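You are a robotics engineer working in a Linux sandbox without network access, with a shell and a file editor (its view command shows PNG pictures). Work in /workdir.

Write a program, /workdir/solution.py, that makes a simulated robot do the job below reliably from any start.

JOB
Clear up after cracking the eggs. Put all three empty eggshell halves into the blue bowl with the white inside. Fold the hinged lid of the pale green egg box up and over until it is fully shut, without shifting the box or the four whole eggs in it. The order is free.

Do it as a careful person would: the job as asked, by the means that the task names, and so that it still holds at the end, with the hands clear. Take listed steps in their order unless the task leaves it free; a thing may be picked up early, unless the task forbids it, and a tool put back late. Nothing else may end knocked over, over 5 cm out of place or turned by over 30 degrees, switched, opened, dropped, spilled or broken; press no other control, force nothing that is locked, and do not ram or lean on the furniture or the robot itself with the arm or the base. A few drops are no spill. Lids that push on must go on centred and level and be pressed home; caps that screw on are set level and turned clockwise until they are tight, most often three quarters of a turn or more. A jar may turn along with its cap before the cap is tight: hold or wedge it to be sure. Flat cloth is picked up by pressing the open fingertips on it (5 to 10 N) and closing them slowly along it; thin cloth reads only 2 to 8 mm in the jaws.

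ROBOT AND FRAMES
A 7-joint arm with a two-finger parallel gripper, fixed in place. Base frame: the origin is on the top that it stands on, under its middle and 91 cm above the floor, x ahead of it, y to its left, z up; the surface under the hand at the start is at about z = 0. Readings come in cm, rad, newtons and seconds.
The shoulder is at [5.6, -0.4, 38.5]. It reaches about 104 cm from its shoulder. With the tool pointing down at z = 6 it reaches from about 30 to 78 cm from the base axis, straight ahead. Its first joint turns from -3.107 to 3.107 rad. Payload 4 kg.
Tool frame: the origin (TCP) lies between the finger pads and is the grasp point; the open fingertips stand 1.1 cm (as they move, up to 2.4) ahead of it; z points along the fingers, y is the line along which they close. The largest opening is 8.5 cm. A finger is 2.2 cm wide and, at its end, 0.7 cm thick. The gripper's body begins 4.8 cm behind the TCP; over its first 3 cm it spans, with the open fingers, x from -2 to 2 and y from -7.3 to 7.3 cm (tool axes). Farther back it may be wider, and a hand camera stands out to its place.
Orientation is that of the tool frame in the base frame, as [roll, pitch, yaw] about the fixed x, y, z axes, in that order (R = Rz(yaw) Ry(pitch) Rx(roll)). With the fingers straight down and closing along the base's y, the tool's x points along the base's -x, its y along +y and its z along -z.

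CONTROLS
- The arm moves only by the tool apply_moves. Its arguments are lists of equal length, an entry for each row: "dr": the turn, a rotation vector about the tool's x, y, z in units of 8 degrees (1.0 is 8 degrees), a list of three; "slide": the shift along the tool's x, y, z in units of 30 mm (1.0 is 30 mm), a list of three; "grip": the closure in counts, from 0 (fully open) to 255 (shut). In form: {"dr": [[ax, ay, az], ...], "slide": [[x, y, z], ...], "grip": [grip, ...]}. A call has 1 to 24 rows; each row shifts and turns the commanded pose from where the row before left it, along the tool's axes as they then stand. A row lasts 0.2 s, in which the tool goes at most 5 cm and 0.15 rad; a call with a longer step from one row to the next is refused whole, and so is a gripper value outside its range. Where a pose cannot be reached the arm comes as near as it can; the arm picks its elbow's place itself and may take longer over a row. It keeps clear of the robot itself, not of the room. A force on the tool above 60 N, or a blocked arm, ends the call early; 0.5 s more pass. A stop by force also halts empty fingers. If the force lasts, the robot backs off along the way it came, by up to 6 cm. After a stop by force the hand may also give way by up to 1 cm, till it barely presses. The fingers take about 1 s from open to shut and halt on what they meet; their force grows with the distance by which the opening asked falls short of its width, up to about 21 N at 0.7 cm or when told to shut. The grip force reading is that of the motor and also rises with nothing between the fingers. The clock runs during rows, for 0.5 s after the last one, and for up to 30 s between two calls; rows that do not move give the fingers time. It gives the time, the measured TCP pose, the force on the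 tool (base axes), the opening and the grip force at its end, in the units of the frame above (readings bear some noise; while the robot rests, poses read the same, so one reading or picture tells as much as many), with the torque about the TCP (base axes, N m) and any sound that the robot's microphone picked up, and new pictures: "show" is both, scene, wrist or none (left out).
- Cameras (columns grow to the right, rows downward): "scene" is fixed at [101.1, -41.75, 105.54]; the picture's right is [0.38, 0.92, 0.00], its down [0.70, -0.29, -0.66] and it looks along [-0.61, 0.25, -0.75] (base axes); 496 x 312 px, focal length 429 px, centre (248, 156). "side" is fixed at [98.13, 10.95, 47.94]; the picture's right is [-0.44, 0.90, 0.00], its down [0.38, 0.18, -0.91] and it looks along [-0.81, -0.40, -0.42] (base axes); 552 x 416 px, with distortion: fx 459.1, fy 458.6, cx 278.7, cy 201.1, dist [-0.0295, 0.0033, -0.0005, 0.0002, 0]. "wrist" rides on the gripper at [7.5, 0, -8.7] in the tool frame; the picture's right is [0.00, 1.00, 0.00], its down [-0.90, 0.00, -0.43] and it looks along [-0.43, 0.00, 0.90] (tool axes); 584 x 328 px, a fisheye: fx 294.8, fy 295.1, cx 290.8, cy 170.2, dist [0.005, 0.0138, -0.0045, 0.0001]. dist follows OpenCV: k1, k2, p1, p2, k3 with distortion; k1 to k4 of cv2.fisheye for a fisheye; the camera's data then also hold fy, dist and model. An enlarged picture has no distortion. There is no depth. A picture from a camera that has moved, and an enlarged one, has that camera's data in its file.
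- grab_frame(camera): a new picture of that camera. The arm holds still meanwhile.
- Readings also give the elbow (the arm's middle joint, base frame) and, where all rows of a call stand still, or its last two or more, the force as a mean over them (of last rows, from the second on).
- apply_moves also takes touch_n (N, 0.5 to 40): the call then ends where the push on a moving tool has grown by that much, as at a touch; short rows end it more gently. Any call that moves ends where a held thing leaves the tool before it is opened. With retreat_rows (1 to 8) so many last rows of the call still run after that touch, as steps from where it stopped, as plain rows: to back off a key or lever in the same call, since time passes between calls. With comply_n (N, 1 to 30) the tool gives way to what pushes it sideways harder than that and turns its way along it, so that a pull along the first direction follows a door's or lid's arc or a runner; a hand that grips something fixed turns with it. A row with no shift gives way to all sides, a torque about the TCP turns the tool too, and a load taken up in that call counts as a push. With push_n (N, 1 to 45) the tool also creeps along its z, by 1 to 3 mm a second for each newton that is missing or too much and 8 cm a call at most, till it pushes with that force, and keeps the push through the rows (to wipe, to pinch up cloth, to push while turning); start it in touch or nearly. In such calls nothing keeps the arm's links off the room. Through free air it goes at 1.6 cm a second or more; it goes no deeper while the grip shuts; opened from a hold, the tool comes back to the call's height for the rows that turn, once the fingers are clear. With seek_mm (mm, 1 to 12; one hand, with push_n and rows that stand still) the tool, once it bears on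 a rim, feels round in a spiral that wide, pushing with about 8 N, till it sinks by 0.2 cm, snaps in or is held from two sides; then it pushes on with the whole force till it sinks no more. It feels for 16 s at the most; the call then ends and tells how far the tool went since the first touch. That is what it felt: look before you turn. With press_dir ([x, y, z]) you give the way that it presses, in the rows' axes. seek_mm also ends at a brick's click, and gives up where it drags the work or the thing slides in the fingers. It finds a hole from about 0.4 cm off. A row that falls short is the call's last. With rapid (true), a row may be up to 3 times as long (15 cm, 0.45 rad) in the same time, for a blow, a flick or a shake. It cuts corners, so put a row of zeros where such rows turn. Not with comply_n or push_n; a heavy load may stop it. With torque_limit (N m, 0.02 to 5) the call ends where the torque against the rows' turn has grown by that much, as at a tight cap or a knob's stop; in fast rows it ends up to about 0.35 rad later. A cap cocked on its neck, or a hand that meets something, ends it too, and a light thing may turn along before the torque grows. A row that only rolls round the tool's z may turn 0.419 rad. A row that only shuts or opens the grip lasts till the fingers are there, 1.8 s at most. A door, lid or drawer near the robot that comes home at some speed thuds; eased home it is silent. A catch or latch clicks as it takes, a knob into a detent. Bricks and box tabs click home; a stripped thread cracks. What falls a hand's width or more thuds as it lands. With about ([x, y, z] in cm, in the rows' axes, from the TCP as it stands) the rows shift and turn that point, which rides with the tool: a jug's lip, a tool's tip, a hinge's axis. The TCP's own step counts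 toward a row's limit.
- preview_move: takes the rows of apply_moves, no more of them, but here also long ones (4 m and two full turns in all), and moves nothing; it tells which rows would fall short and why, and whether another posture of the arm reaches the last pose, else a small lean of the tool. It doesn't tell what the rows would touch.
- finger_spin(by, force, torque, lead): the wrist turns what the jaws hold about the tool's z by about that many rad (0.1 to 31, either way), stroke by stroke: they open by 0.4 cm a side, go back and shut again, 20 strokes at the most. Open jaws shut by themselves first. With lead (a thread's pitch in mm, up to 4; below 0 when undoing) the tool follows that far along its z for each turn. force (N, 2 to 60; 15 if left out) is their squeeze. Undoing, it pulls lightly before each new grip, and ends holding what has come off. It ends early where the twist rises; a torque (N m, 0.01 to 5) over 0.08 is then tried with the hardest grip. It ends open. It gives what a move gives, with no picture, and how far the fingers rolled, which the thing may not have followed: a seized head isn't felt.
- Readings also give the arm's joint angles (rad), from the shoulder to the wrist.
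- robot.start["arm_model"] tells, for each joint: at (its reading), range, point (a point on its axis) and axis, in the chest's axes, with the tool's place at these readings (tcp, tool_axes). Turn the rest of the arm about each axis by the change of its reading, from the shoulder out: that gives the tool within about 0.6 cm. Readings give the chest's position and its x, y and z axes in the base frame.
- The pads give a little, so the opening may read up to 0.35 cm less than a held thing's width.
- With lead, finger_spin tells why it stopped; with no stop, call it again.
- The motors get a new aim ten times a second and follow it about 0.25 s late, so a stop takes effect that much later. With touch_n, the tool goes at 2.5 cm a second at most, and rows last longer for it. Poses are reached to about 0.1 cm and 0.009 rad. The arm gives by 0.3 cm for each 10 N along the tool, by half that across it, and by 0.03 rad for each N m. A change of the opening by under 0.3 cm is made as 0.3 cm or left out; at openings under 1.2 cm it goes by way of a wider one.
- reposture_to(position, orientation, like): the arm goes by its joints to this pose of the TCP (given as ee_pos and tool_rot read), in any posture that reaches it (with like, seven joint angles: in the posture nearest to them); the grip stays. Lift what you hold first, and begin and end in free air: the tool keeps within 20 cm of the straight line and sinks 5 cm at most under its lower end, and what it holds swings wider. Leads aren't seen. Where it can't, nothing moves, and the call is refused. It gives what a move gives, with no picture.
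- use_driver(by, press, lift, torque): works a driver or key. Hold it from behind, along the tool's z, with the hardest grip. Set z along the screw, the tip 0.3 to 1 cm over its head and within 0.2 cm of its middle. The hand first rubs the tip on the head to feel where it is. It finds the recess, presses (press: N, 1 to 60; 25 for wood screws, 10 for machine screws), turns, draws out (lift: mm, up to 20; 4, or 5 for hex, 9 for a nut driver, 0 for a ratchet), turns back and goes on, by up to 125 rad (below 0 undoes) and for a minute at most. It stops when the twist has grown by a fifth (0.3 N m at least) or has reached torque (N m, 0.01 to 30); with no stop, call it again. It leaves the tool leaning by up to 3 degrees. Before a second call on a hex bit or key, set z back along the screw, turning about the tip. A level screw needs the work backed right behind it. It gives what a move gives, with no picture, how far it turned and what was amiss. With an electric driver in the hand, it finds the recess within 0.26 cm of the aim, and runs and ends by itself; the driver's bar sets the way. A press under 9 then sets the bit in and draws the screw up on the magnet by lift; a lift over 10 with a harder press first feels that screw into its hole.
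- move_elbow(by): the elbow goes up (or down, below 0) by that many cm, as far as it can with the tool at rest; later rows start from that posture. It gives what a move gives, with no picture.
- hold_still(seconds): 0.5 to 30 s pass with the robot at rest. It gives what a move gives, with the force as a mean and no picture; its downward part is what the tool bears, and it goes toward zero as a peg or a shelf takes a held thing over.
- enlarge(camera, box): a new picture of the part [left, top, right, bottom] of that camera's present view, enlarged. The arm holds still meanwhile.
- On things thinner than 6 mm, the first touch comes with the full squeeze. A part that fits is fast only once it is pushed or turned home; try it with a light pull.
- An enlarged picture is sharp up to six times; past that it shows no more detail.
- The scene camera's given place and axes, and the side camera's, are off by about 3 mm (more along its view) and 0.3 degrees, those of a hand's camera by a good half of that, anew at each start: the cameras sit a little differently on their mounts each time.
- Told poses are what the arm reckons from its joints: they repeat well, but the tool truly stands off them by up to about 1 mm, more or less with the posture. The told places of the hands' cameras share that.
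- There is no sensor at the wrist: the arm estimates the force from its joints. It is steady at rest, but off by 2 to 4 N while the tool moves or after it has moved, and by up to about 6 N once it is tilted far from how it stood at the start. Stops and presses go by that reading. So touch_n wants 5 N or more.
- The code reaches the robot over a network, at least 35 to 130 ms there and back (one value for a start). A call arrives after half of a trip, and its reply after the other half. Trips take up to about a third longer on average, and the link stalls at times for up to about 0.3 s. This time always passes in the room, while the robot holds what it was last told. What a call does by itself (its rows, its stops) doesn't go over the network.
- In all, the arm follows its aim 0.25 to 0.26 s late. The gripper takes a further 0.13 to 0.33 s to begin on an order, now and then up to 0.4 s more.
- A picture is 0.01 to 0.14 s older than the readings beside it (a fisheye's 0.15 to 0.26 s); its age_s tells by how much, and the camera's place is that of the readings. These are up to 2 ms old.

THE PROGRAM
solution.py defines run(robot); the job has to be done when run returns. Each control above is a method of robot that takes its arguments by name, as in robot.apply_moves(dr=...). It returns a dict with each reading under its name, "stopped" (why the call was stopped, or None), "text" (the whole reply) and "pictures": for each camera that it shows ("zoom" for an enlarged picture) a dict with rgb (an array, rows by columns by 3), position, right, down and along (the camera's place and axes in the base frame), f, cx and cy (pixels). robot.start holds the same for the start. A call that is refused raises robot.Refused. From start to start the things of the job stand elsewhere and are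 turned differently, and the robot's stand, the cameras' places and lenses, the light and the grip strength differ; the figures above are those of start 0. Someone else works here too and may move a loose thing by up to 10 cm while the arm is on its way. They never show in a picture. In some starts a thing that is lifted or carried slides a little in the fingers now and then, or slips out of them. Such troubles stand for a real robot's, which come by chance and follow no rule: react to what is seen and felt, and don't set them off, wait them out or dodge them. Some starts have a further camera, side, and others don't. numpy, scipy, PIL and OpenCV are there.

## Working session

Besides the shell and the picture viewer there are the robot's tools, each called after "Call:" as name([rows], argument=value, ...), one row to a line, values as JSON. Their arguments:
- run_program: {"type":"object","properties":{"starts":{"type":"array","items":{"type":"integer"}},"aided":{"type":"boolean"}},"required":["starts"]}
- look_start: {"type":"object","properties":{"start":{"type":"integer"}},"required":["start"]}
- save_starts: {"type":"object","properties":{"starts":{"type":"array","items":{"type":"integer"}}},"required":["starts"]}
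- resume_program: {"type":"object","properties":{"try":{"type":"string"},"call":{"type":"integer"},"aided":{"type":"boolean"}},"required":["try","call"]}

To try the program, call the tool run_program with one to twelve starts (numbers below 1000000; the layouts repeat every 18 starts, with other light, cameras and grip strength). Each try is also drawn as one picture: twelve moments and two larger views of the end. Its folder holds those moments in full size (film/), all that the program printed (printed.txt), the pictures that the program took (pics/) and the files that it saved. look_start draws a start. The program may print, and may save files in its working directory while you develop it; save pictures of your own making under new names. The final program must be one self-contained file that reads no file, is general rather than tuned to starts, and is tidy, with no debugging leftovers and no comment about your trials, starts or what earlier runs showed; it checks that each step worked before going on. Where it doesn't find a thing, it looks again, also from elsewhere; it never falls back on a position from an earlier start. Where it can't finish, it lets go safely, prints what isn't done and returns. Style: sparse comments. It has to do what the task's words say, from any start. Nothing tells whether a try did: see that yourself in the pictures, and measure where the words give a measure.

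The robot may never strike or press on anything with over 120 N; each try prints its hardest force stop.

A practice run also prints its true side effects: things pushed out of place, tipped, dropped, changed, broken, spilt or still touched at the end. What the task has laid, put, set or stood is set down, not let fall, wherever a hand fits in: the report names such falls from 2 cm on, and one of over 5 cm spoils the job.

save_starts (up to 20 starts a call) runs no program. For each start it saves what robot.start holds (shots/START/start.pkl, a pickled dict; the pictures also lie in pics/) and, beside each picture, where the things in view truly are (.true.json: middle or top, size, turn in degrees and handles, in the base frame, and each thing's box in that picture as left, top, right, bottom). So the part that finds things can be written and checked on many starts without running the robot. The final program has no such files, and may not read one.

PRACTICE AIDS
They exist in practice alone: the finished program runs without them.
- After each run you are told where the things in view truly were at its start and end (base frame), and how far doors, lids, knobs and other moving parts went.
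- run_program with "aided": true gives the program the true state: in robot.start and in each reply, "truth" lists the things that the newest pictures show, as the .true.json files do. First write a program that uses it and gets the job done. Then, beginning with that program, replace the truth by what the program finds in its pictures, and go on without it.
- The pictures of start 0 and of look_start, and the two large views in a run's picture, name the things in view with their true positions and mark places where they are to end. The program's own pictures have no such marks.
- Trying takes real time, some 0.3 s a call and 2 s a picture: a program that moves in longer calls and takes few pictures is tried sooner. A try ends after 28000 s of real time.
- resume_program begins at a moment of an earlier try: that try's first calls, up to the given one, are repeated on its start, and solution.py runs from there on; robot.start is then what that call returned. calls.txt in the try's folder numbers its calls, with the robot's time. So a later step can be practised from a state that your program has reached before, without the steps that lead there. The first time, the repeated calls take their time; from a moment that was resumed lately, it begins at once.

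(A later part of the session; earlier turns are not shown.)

Call:
run_program(starts=[81001,81004,81007,81010,81013,81016])

```text
start 81001: the program ran to its end; ended at 516 s after 390 calls; force stops 0; side effects: none; picture: runs/043_start81001/film.png
truly, at the start (base frame, cm): egg shell middle [46.3, -9.3, 3.7], turned 160.0 degrees; egg bowl middle [22.0, -32.0, 3.4], turned 180.0 degrees; egg shell middle [20.9, -16.3, 1.3], turned -81.0 degrees; egg shell middle [23.0, -8.4, 1.4], turned -8.0 degrees; egg box lid middle [39.8, -29.0, 4.1], turned to 150.0 degrees (shut 0.0, open 150.0); egg middle [48.5, -29.0, 3.1], turned -95.0 degrees; egg middle [53.5, -29.0, 3.2], turned -155.0 degrees; egg box middle [51.0, -29.0, 1.7], turned 90.0 degrees; egg middle [48.5, -34.1, 3.2], turned 144.0 degrees; egg middle [53.4, -34.1, 3.1], turned 85.0 degrees; cutting board middle [51.5, -1.2, 1.1], turned 178.0 degrees; waffle iron plug middle [76.5, -19.7, 6.2], turned 180.0 degrees; dishcloth middle [49.8, 5.1, 2.8], its own corners [[57.8, 12.1, 2.5], [42.8, 12.8, 2.5], [42.4, 12.2, 3.1], [57.5, 11.9, 3.1]], 53% lying open; dial middle [52.0, -47.0, 4.8], turned to 0.0 degrees (shut 0.0, open 355.0); waffle iron lid middle [55.0, 16.5, 19.5], turned to 122.0 degrees (shut 0.0, open 122.0); kitchen timer middle [52.0, -47.0, 1.7], turned -150.0 degrees
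truly, at the end (base frame, cm): egg shell middle [20.9, -29.8, 2.3], turned 108.0 degrees; egg bowl middle [22.0, -32.0, 3.4], turned 180.0 degrees; egg shell middle [23.9, -32.1, 2.1], turned 123.0 degrees; egg shell middle [20.4, -33.8, 2.3], turned 69.0 degrees; egg box lid middle [51.0, -29.0, 5.9], turned to -0.0 degrees (shut 0.0, open 150.0); waffle iron lid middle [55.0, 16.5, 19.5], turned to 122.0 degrees (shut 0.0, open 122.0); dishcloth middle [49.8, 5.1, 2.8], its own corners [[57.8, 12.1, 2.5], [42.8, 12.8, 2.5], [42.4, 12.2, 3.1], [57.5, 11.9, 3.1]], 53% lying open; paper towel middle [32.9, 18.3, 0.0], its own corners [[38.5, 33.2, 0.0], [23.7, 31.2, 0.0], [27.3, 3.5, 0.0], [42.2, 5.5, 0.0]], 100% lying open; batter ladle middle [20.3, 18.5, 3.0], turned -90.0 degrees; cutting board middle [51.5, -1.2, 1.1], turned 178.0 degrees
truly, parts that move: egg box lid turns from 0 (shut) to 150 (open) degrees: 150 at the start, -0 to 150 on the way, -0 at the end; dial turns from 0 (shut) to 355 (open) degrees: 0 at the start, 0 to 0 on the way, 0 at the end; waffle iron lid turns from 0 (shut) to 122 (open) degrees: 122 at the start, 122 to 122 on the way, 122 at the end; cane syrup bottle flip lid turns from 0 (shut) to 150 (open) degrees: -0 at the start, -0 to -0 on the way, -0 at the end
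The shells are in the bowl and the egg box is shut.

start 81004: the program ran to its end; ended at 501 s after 389 calls; force stops 0; side effects: none; picture: runs/043_start81004/film.png
truly, at the start (base frame, cm): egg shell middle [36.7, -31.3, 3.7], turned -46.0 degrees; egg bowl middle [4.6, -32.6, 3.4], turned -48.0 degrees; egg shell middle [22.0, -18.8, 1.3], turned 52.0 degrees; egg shell middle [31.9, -16.5, 1.4], turned 61.0 degrees; egg box lid middle [14.7, -41.6, 4.1], turned to 150.0 degrees (shut 0.0, open 150.0); cane syrup bottle flip lid middle [-11.7, -40.6, 17.1], turned to -0.0 degrees (shut 0.0, open 150.0); measuring jug middle [-4.2, -52.3, 7.3], turned -25.0 degrees; cane syrup bottle middle [-11.7, -40.7, 8.3], turned -145.0 degrees; kitchen roll middle [-21.2, -55.2, 11.5], turned 135.0 degrees; dial middle [10.6, -62.9, 4.8], turned to 0.0 degrees (shut 0.0, open 355.0); lid middle [-4.2, -73.5, 9.5], turned 145.0 degrees; egg middle [17.3, -51.3, 3.2], turned 99.0 degrees; kitchen timer middle [10.6, -62.9, 1.7], turned 165.0 degrees; egg middle [20.9, -47.8, 3.1], turned -140.0 degrees; egg middle [20.8, -54.8, 3.1], turned 40.0 degrees; baking powder tin middle [-4.2, -73.5, 5.0], turned 145.0 degrees
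truly, at the end (base frame, cm): egg shell middle [4.7, -30.1, 2.3], turned -93.0 degrees; egg bowl middle [4.6, -32.6, 3.4], turned -48.0 degrees; egg shell middle [6.5, -34.3, 2.2], turned -116.0 degrees; egg shell middle [2.2, -33.6, 2.2], turned 175.0 degrees; egg box lid middle [22.6, -49.5, 5.9], turned to -0.0 degrees (shut 0.0, open 150.0); batter ladle middle [34.5, 5.8, 3.0], turned -135.0 degrees; batter bowl middle [55.4, 17.9, 4.5], turned 135.0 degrees; paper towel middle [43.3, -3.2, 0.0], its own corners [[57.8, 3.3, 0.0], [45.9, 12.4, 0.0], [28.8, -9.8, 0.0], [40.8, -18.9, 0.0]], 100% lying open; waffle iron lid middle [57.6, -20.2, 19.5], turned to 122.0 degrees (shut 0.0, open 122.0)
truly, parts that move: egg box lid turns from 0 (shut) to 150 (open) degrees: 150 at the start, -0 to 150 on the way, -0 at the end; cane syrup bottle flip lid turns from 0 (shut) to 150 (open) degrees: -0 at the start, -0 to -0 on the way, -0 at the end; dial turns from 0 (shut) to 355 (open) degrees: 0 at the start, 0 to 0 on the way, 0 at the end; waffle iron lid turns from 0 (shut) to 122 (open) degrees: 122 at the start, 122 to 122 on the way, 122 at the end
The shells are in the bowl and the egg box is shut.

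start 81007: the program ran to its end; ended at 500 s after 390 calls; force stops 0; side effects: none; picture: runs/043_start81007/film.png
truly, at the start (base frame, cm): egg shell middle [34.1, -44.9, 3.7], turned 49.0 degrees; egg bowl middle [0.0, -33.4, 3.4], turned -42.0 degrees; egg shell middle [5.3, -22.7, 1.3], turned -41.0 degrees; egg shell middle [18.1, -25.9, 1.4], turned 70.0 degrees; egg box lid middle [11.2, -45.2, 4.1], turned to 150.0 degrees (shut 0.0, open 150.0); egg middle [17.3, -51.3, 3.1], turned -140.0 degrees; egg middle [13.7, -54.8, 3.2], turned 99.0 degrees; egg middle [20.9, -54.8, 3.2], turned 160.0 degrees; egg middle [17.3, -58.3, 3.1], turned 40.0 degrees; egg box middle [19.1, -53.0, 1.7], turned 45.0 degrees; dial middle [7.1, -66.5, 4.8], turned to 0.0 degrees (shut 0.0, open 355.0); cane syrup bottle flip lid middle [-15.2, -44.2, 17.1], turned to -0.0 degrees (shut 0.0, open 150.0); measuring jug middle [-7.8, -55.9, 7.3], turned -25.0 degrees; kitchen timer middle [7.1, -66.5, 1.7], turned 165.0 degrees; cane syrup bottle middle [-15.2, -44.2, 8.3], turned -145.0 degrees; cutting board middle [39.1, -33.7, 1.1], turned 133.0 degrees
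truly, at the end (base frame, cm): egg shell middle [1.3, -31.5, 2.3], turned 42.0 degrees; egg bowl middle [0.0, -33.4, 3.4], turned -42.0 degrees; egg shell middle [-2.3, -33.2, 2.1], turned 69.0 degrees; egg shell middle [1.0, -35.9, 2.3], turned -110.0 degrees; egg box lid middle [19.1, -53.1, 5.9], turned to -0.0 degrees (shut 0.0, open 150.0); batter bowl middle [51.8, 14.4, 4.5], turned 135.0 degrees; batter ladle middle [31.0, 2.3, 3.0], turned -135.0 degrees; paper towel middle [39.8, -6.8, 0.0], its own corners [[54.2, -0.2, 0.0], [42.3, 8.9, 0.0], [25.3, -13.3, 0.0], [37.2, -22.4, 0.0]], 100% lying open; waffle iron lid middle [54.1, -23.7, 19.5], turned to 122.0 degrees (shut 0.0, open 122.0)
truly, parts that move: egg box lid turns from 0 (shut) to 150 (open) degrees: 150 at the start, -0 to 150 on the way, -0 at the end; dial turns from 0 (shut) to 355 (open) degrees: 0 at the start, 0 to 0 on the way, 0 at the end; cane syrup bottle flip lid turns from 0 (shut) to 150 (open) degrees: -0 at the start, -0 to -0 on the way, -0 at the end; waffle iron lid turns from 0 (shut) to 122 (open) degrees: 122 at the start, 122 to 122 on the way, 122 at the end
The shells are in the bowl and the egg box is shut.

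start 81010: the program ran to its end; ended at 498 s after 390 calls; force stops 0; side effects: none; picture: runs/043_start81010/film.png
truly, at the start (base frame, cm): egg shell middle [44.4, -5.4, 3.7], turned -100.0 degrees; egg bowl middle [22.0, -32.0, 3.4], turned 180.0 degrees; egg shell middle [16.0, 0.8, 1.3], turned -136.0 degrees; egg shell middle [24.2, -17.7, 1.4], turned 132.0 degrees; egg box lid middle [39.8, -29.0, 4.1], turned to 150.0 degrees (shut 0.0, open 150.0); waffle iron lid middle [55.0, 16.5, 19.5], turned to 122.0 degrees (shut 0.0, open 122.0); dishcloth middle [49.8, 5.1, 2.8], its own corners [[57.8, 12.1, 2.5], [42.8, 12.8, 2.5], [42.4, 12.2, 3.1], [57.5, 11.9, 3.1]], 53% lying open; cutting board middle [51.5, -1.2, 1.1], turned 178.0 degrees; waffle iron cord middle [69.3, 2.4, 0.5]; waffle iron plug middle [76.5, -19.7, 6.2], turned 180.0 degrees
truly, at the end (base frame, cm): egg shell middle [20.5, -30.0, 2.3], turned -154.0 degrees; egg bowl middle [22.0, -32.0, 3.4], turned 180.0 degrees; egg shell middle [24.0, -32.0, 2.2], turned 62.0 degrees; egg shell middle [20.8, -34.4, 2.3], turned 168.0 degrees; egg box lid middle [51.0, -29.0, 5.9], turned to -0.0 degrees (shut 0.0, open 150.0); waffle iron lid middle [55.0, 16.5, 19.5], turned to 122.0 degrees (shut 0.0, open 122.0); dishcloth middle [49.8, 5.1, 2.8], its own corners [[57.8, 12.1, 2.5], [42.8, 12.8, 2.5], [42.4, 12.2, 3.1], [57.5, 11.9, 3.1]], 53% lying open; paper towel middle [32.9, 18.3, 0.0], its own corners [[38.5, 33.2, 0.0], [23.7, 31.2, 0.0], [27.3, 3.5, 0.0], [42.2, 5.5, 0.0]], 100% lying open; batter ladle middle [20.3, 18.5, 3.0], turned -90.0 degrees; cutting board middle [51.5, -1.2, 1.1], turned 178.0 degrees
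truly, parts that move: egg box lid turns from 0 (shut) to 150 (open) degrees: 150 at the start, -0 to 150 on the way, -0 at the end; waffle iron lid turns from 0 (shut) to 122 (open) degrees: 122 at the start, 122 to 122 on the way, 122 at the end; cane syrup bottle flip lid turns from 0 (shut) to 150 (open) degrees: -0 at the start, -0 to -0 on the way, -0 at the end; dial turns from 0 (shut) to 355 (open) degrees: 0 at the start, 0 to 0 on the way, 0 at the end
The shells are in the bowl and the egg box is shut.

start 81013: the program ran to its end; ended at 495 s after 389 calls; force stops 0; side effects: none; picture: runs/043_start81013/film.png
truly, at the start (base frame, cm): egg shell middle [41.4, -12.5, 3.7], turned 31.0 degrees; egg bowl middle [16.7, -26.9, 3.4], turned 70.0 degrees; egg shell middle [16.5, -11.1, 1.3], turned 18.0 degrees; egg shell middle [26.4, -5.8, 1.4], turned -172.0 degrees; egg box lid middle [34.8, -29.0, 4.1], turned to 150.0 degrees (shut 0.0, open 150.0); cane syrup bottle flip lid middle [15.4, -47.0, 17.1], turned to -0.0 degrees (shut 0.0, open 150.0); cane syrup bottle middle [15.5, -47.0, 8.3], turned -100.0 degrees; measuring jug middle [29.0, -50.0, 7.3], turned 20.0 degrees; kitchen roll middle [19.0, -64.0, 11.5], turned 180.0 degrees; egg middle [43.5, -34.1, 3.2], turned 144.0 degrees; dial middle [47.0, -47.0, 4.8], turned to 0.0 degrees (shut 0.0, open 355.0); egg middle [43.5, -29.0, 3.1], turned -95.0 degrees; lid middle [44.0, -65.0, 9.5], turned -170.0 degrees
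truly, at the end (base frame, cm): egg shell middle [16.5, -24.4, 2.3], turned -18.0 degrees; egg bowl middle [16.7, -26.9, 3.4], turned 70.0 degrees; egg shell middle [15.2, -28.0, 2.2], turned 99.0 degrees; egg shell middle [19.0, -27.4, 2.3], turned 12.0 degrees; egg box lid middle [46.0, -29.0, 5.9], turned to -0.0 degrees (shut 0.0, open 150.0); waffle iron lid middle [50.0, 16.5, 19.5], turned to 122.0 degrees (shut 0.0, open 122.0); dishcloth middle [44.8, 5.1, 2.8], its own corners [[52.8, 12.1, 2.5], [37.8, 12.8, 2.5], [37.4, 12.2, 3.1], [52.5, 11.9, 3.1]], 53% lying open; paper towel middle [27.9, 18.3, 0.0], its own corners [[33.5, 33.2, 0.0], [18.7, 31.2, 0.0], [22.3, 3.5, 0.0], [37.2, 5.5, 0.0]], 100% lying open; cutting board middle [46.5, -1.2, 1.1], turned 178.0 degrees; batter ladle middle [15.3, 18.5, 3.0], turned -90.0 degrees; waffle iron middle [50.0, 39.5, 4.7], turned 180.0 degrees
truly, parts that move: egg box lid turns from 0 (shut) to 150 (open) degrees: 150 at the start, -0 to 150 on the way, -0 at the end; cane syrup bottle flip lid turns from 0 (shut) to 150 (open) degrees: -0 at the start, -0 to -0 on the way, -0 at the end; dial turns from 0 (shut) to 355 (open) degrees: 0 at the start, 0 to 0 on the way, 0 at the end; waffle iron lid turns from 0 (shut) to 122 (open) degrees: 122 at the start, 122 to 122 on the way, 122 at the end
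The shells are in the bowl and the egg box is shut.

start 81016: the program ran to its end; ended at 480 s after 390 calls; force stops 0; side effects: none; picture: runs/043_start81016/film.png
truly, at the start (base frame, cm): egg shell middle [51.3, -7.7, 3.7], turned -83.0 degrees; egg bowl middle [27.2, -24.4, 3.4], turned -111.0 degrees; egg shell middle [36.9, -10.9, 1.3], turned 22.0 degrees; egg shell middle [23.9, -2.9, 1.4], turned 150.0 degrees; egg box lid middle [39.8, -24.0, 4.1], turned to 150.0 degrees (shut 0.0, open 150.0); egg middle [48.5, -24.0, 3.1], turned -95.0 degrees; egg middle [53.5, -24.0, 3.2], turned -155.0 degrees; egg box middle [51.0, -24.0, 1.7], turned 90.0 degrees; waffle iron lid middle [55.0, 21.5, 19.5], turned to 122.0 degrees (shut 0.0, open 122.0); cutting board middle [51.5, 3.8, 1.1], turned 178.0 degrees; egg middle [48.5, -29.1, 3.2], turned 144.0 degrees; egg middle [53.4, -29.1, 3.1], turned 85.0 degrees; dishcloth middle [49.8, 10.1, 2.8], its own corners [[57.8, 17.1, 2.5], [42.8, 17.8, 2.5], [42.4, 17.2, 3.1], [57.5, 16.9, 3.1]], 53% lying open; waffle iron plug middle [76.5, -14.7, 6.2], turned 180.0 degrees; dial middle [52.0, -42.0, 4.8], turned to 0.0 degrees (shut 0.0, open 355.0); waffle iron cord middle [69.3, 7.4, 0.5]
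truly, at the end (base frame, cm): egg shell middle [26.1, -22.8, 2.3], turned -130.0 degrees; egg bowl middle [27.2, -24.4, 3.4], turned -111.0 degrees; egg shell middle [29.5, -24.6, 2.2], turned -129.0 degrees; egg shell middle [26.1, -26.5, 2.3], turned -141.0 degrees; egg box lid middle [51.0, -24.0, 5.9], turned to -0.0 degrees (shut 0.0, open 150.0); waffle iron lid middle [55.0, 21.5, 19.5], turned to 122.0 degrees (shut 0.0, open 122.0); dishcloth middle [49.8, 10.1, 2.8], its own corners [[57.8, 17.1, 2.5], [42.8, 17.8, 2.5], [42.4, 17.2, 3.1], [57.5, 16.9, 3.1]], 53% lying open; paper towel middle [32.9, 23.3, 0.0], its own corners [[38.5, 38.2, 0.0], [23.7, 36.2, 0.0], [27.3, 8.5, 0.0], [42.2, 10.5, 0.0]], 100% lying open; cutting board middle [51.5, 3.8, 1.1], turned 178.0 degrees; batter ladle middle [20.3, 23.5, 3.0], turned -90.0 degrees
truly, parts that move: egg box lid turns from 0 (shut) to 150 (open) degrees: 150 at the start, -0 to 150 on the way, -0 at the end; waffle iron lid turns from 0 (shut) to 122 (open) degrees: 122 at the start, 122 to 122 on the way, 122 at the end; dial turns from 0 (shut) to 355 (open) degrees: 0 at the start, 0 to 0 on the way, 0 at the end; cane syrup bottle flip lid turns from 0 (shut) to 150 (open) degrees: -0 at the start, -0 to -0 on the way, -0 at the end
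The shells are in the bowl and the egg box is shut.
```

View /workdir/runs/043_start81007/film.png

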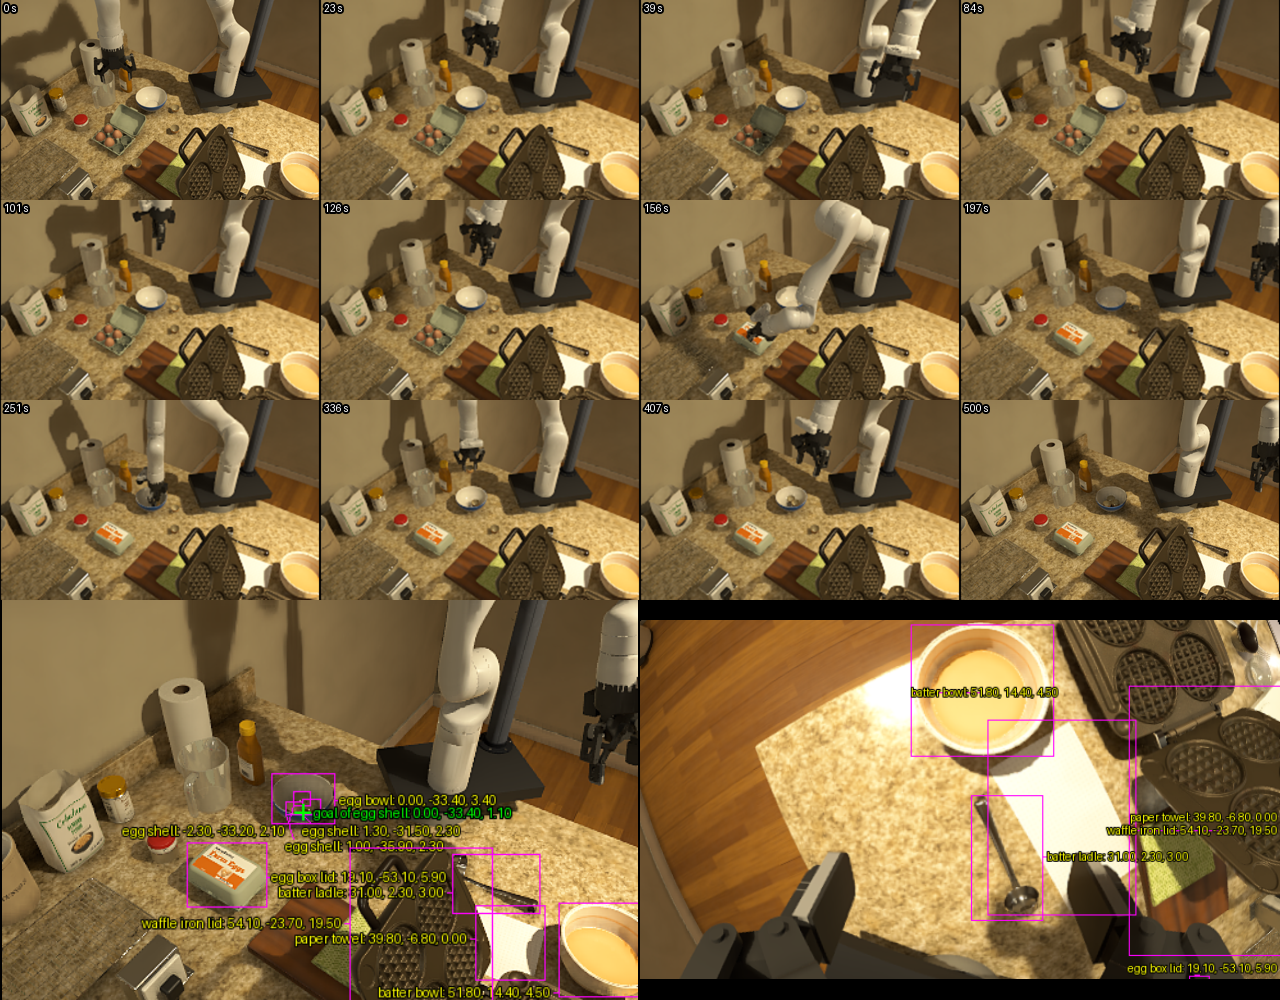

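```bash
cd /workdir; md5sum solution.py dev/final_041.py; cat runs/04[123]_*/printed.txt | sort | uniq -c
```

```text
79c3ec3f4ad61a062bfcc4ed42771366  solution.py
79c3ec3f4ad61a062bfcc4ed42771366  dev/final_041.py
     18 The shells are in the bowl and the egg box is shut.
```

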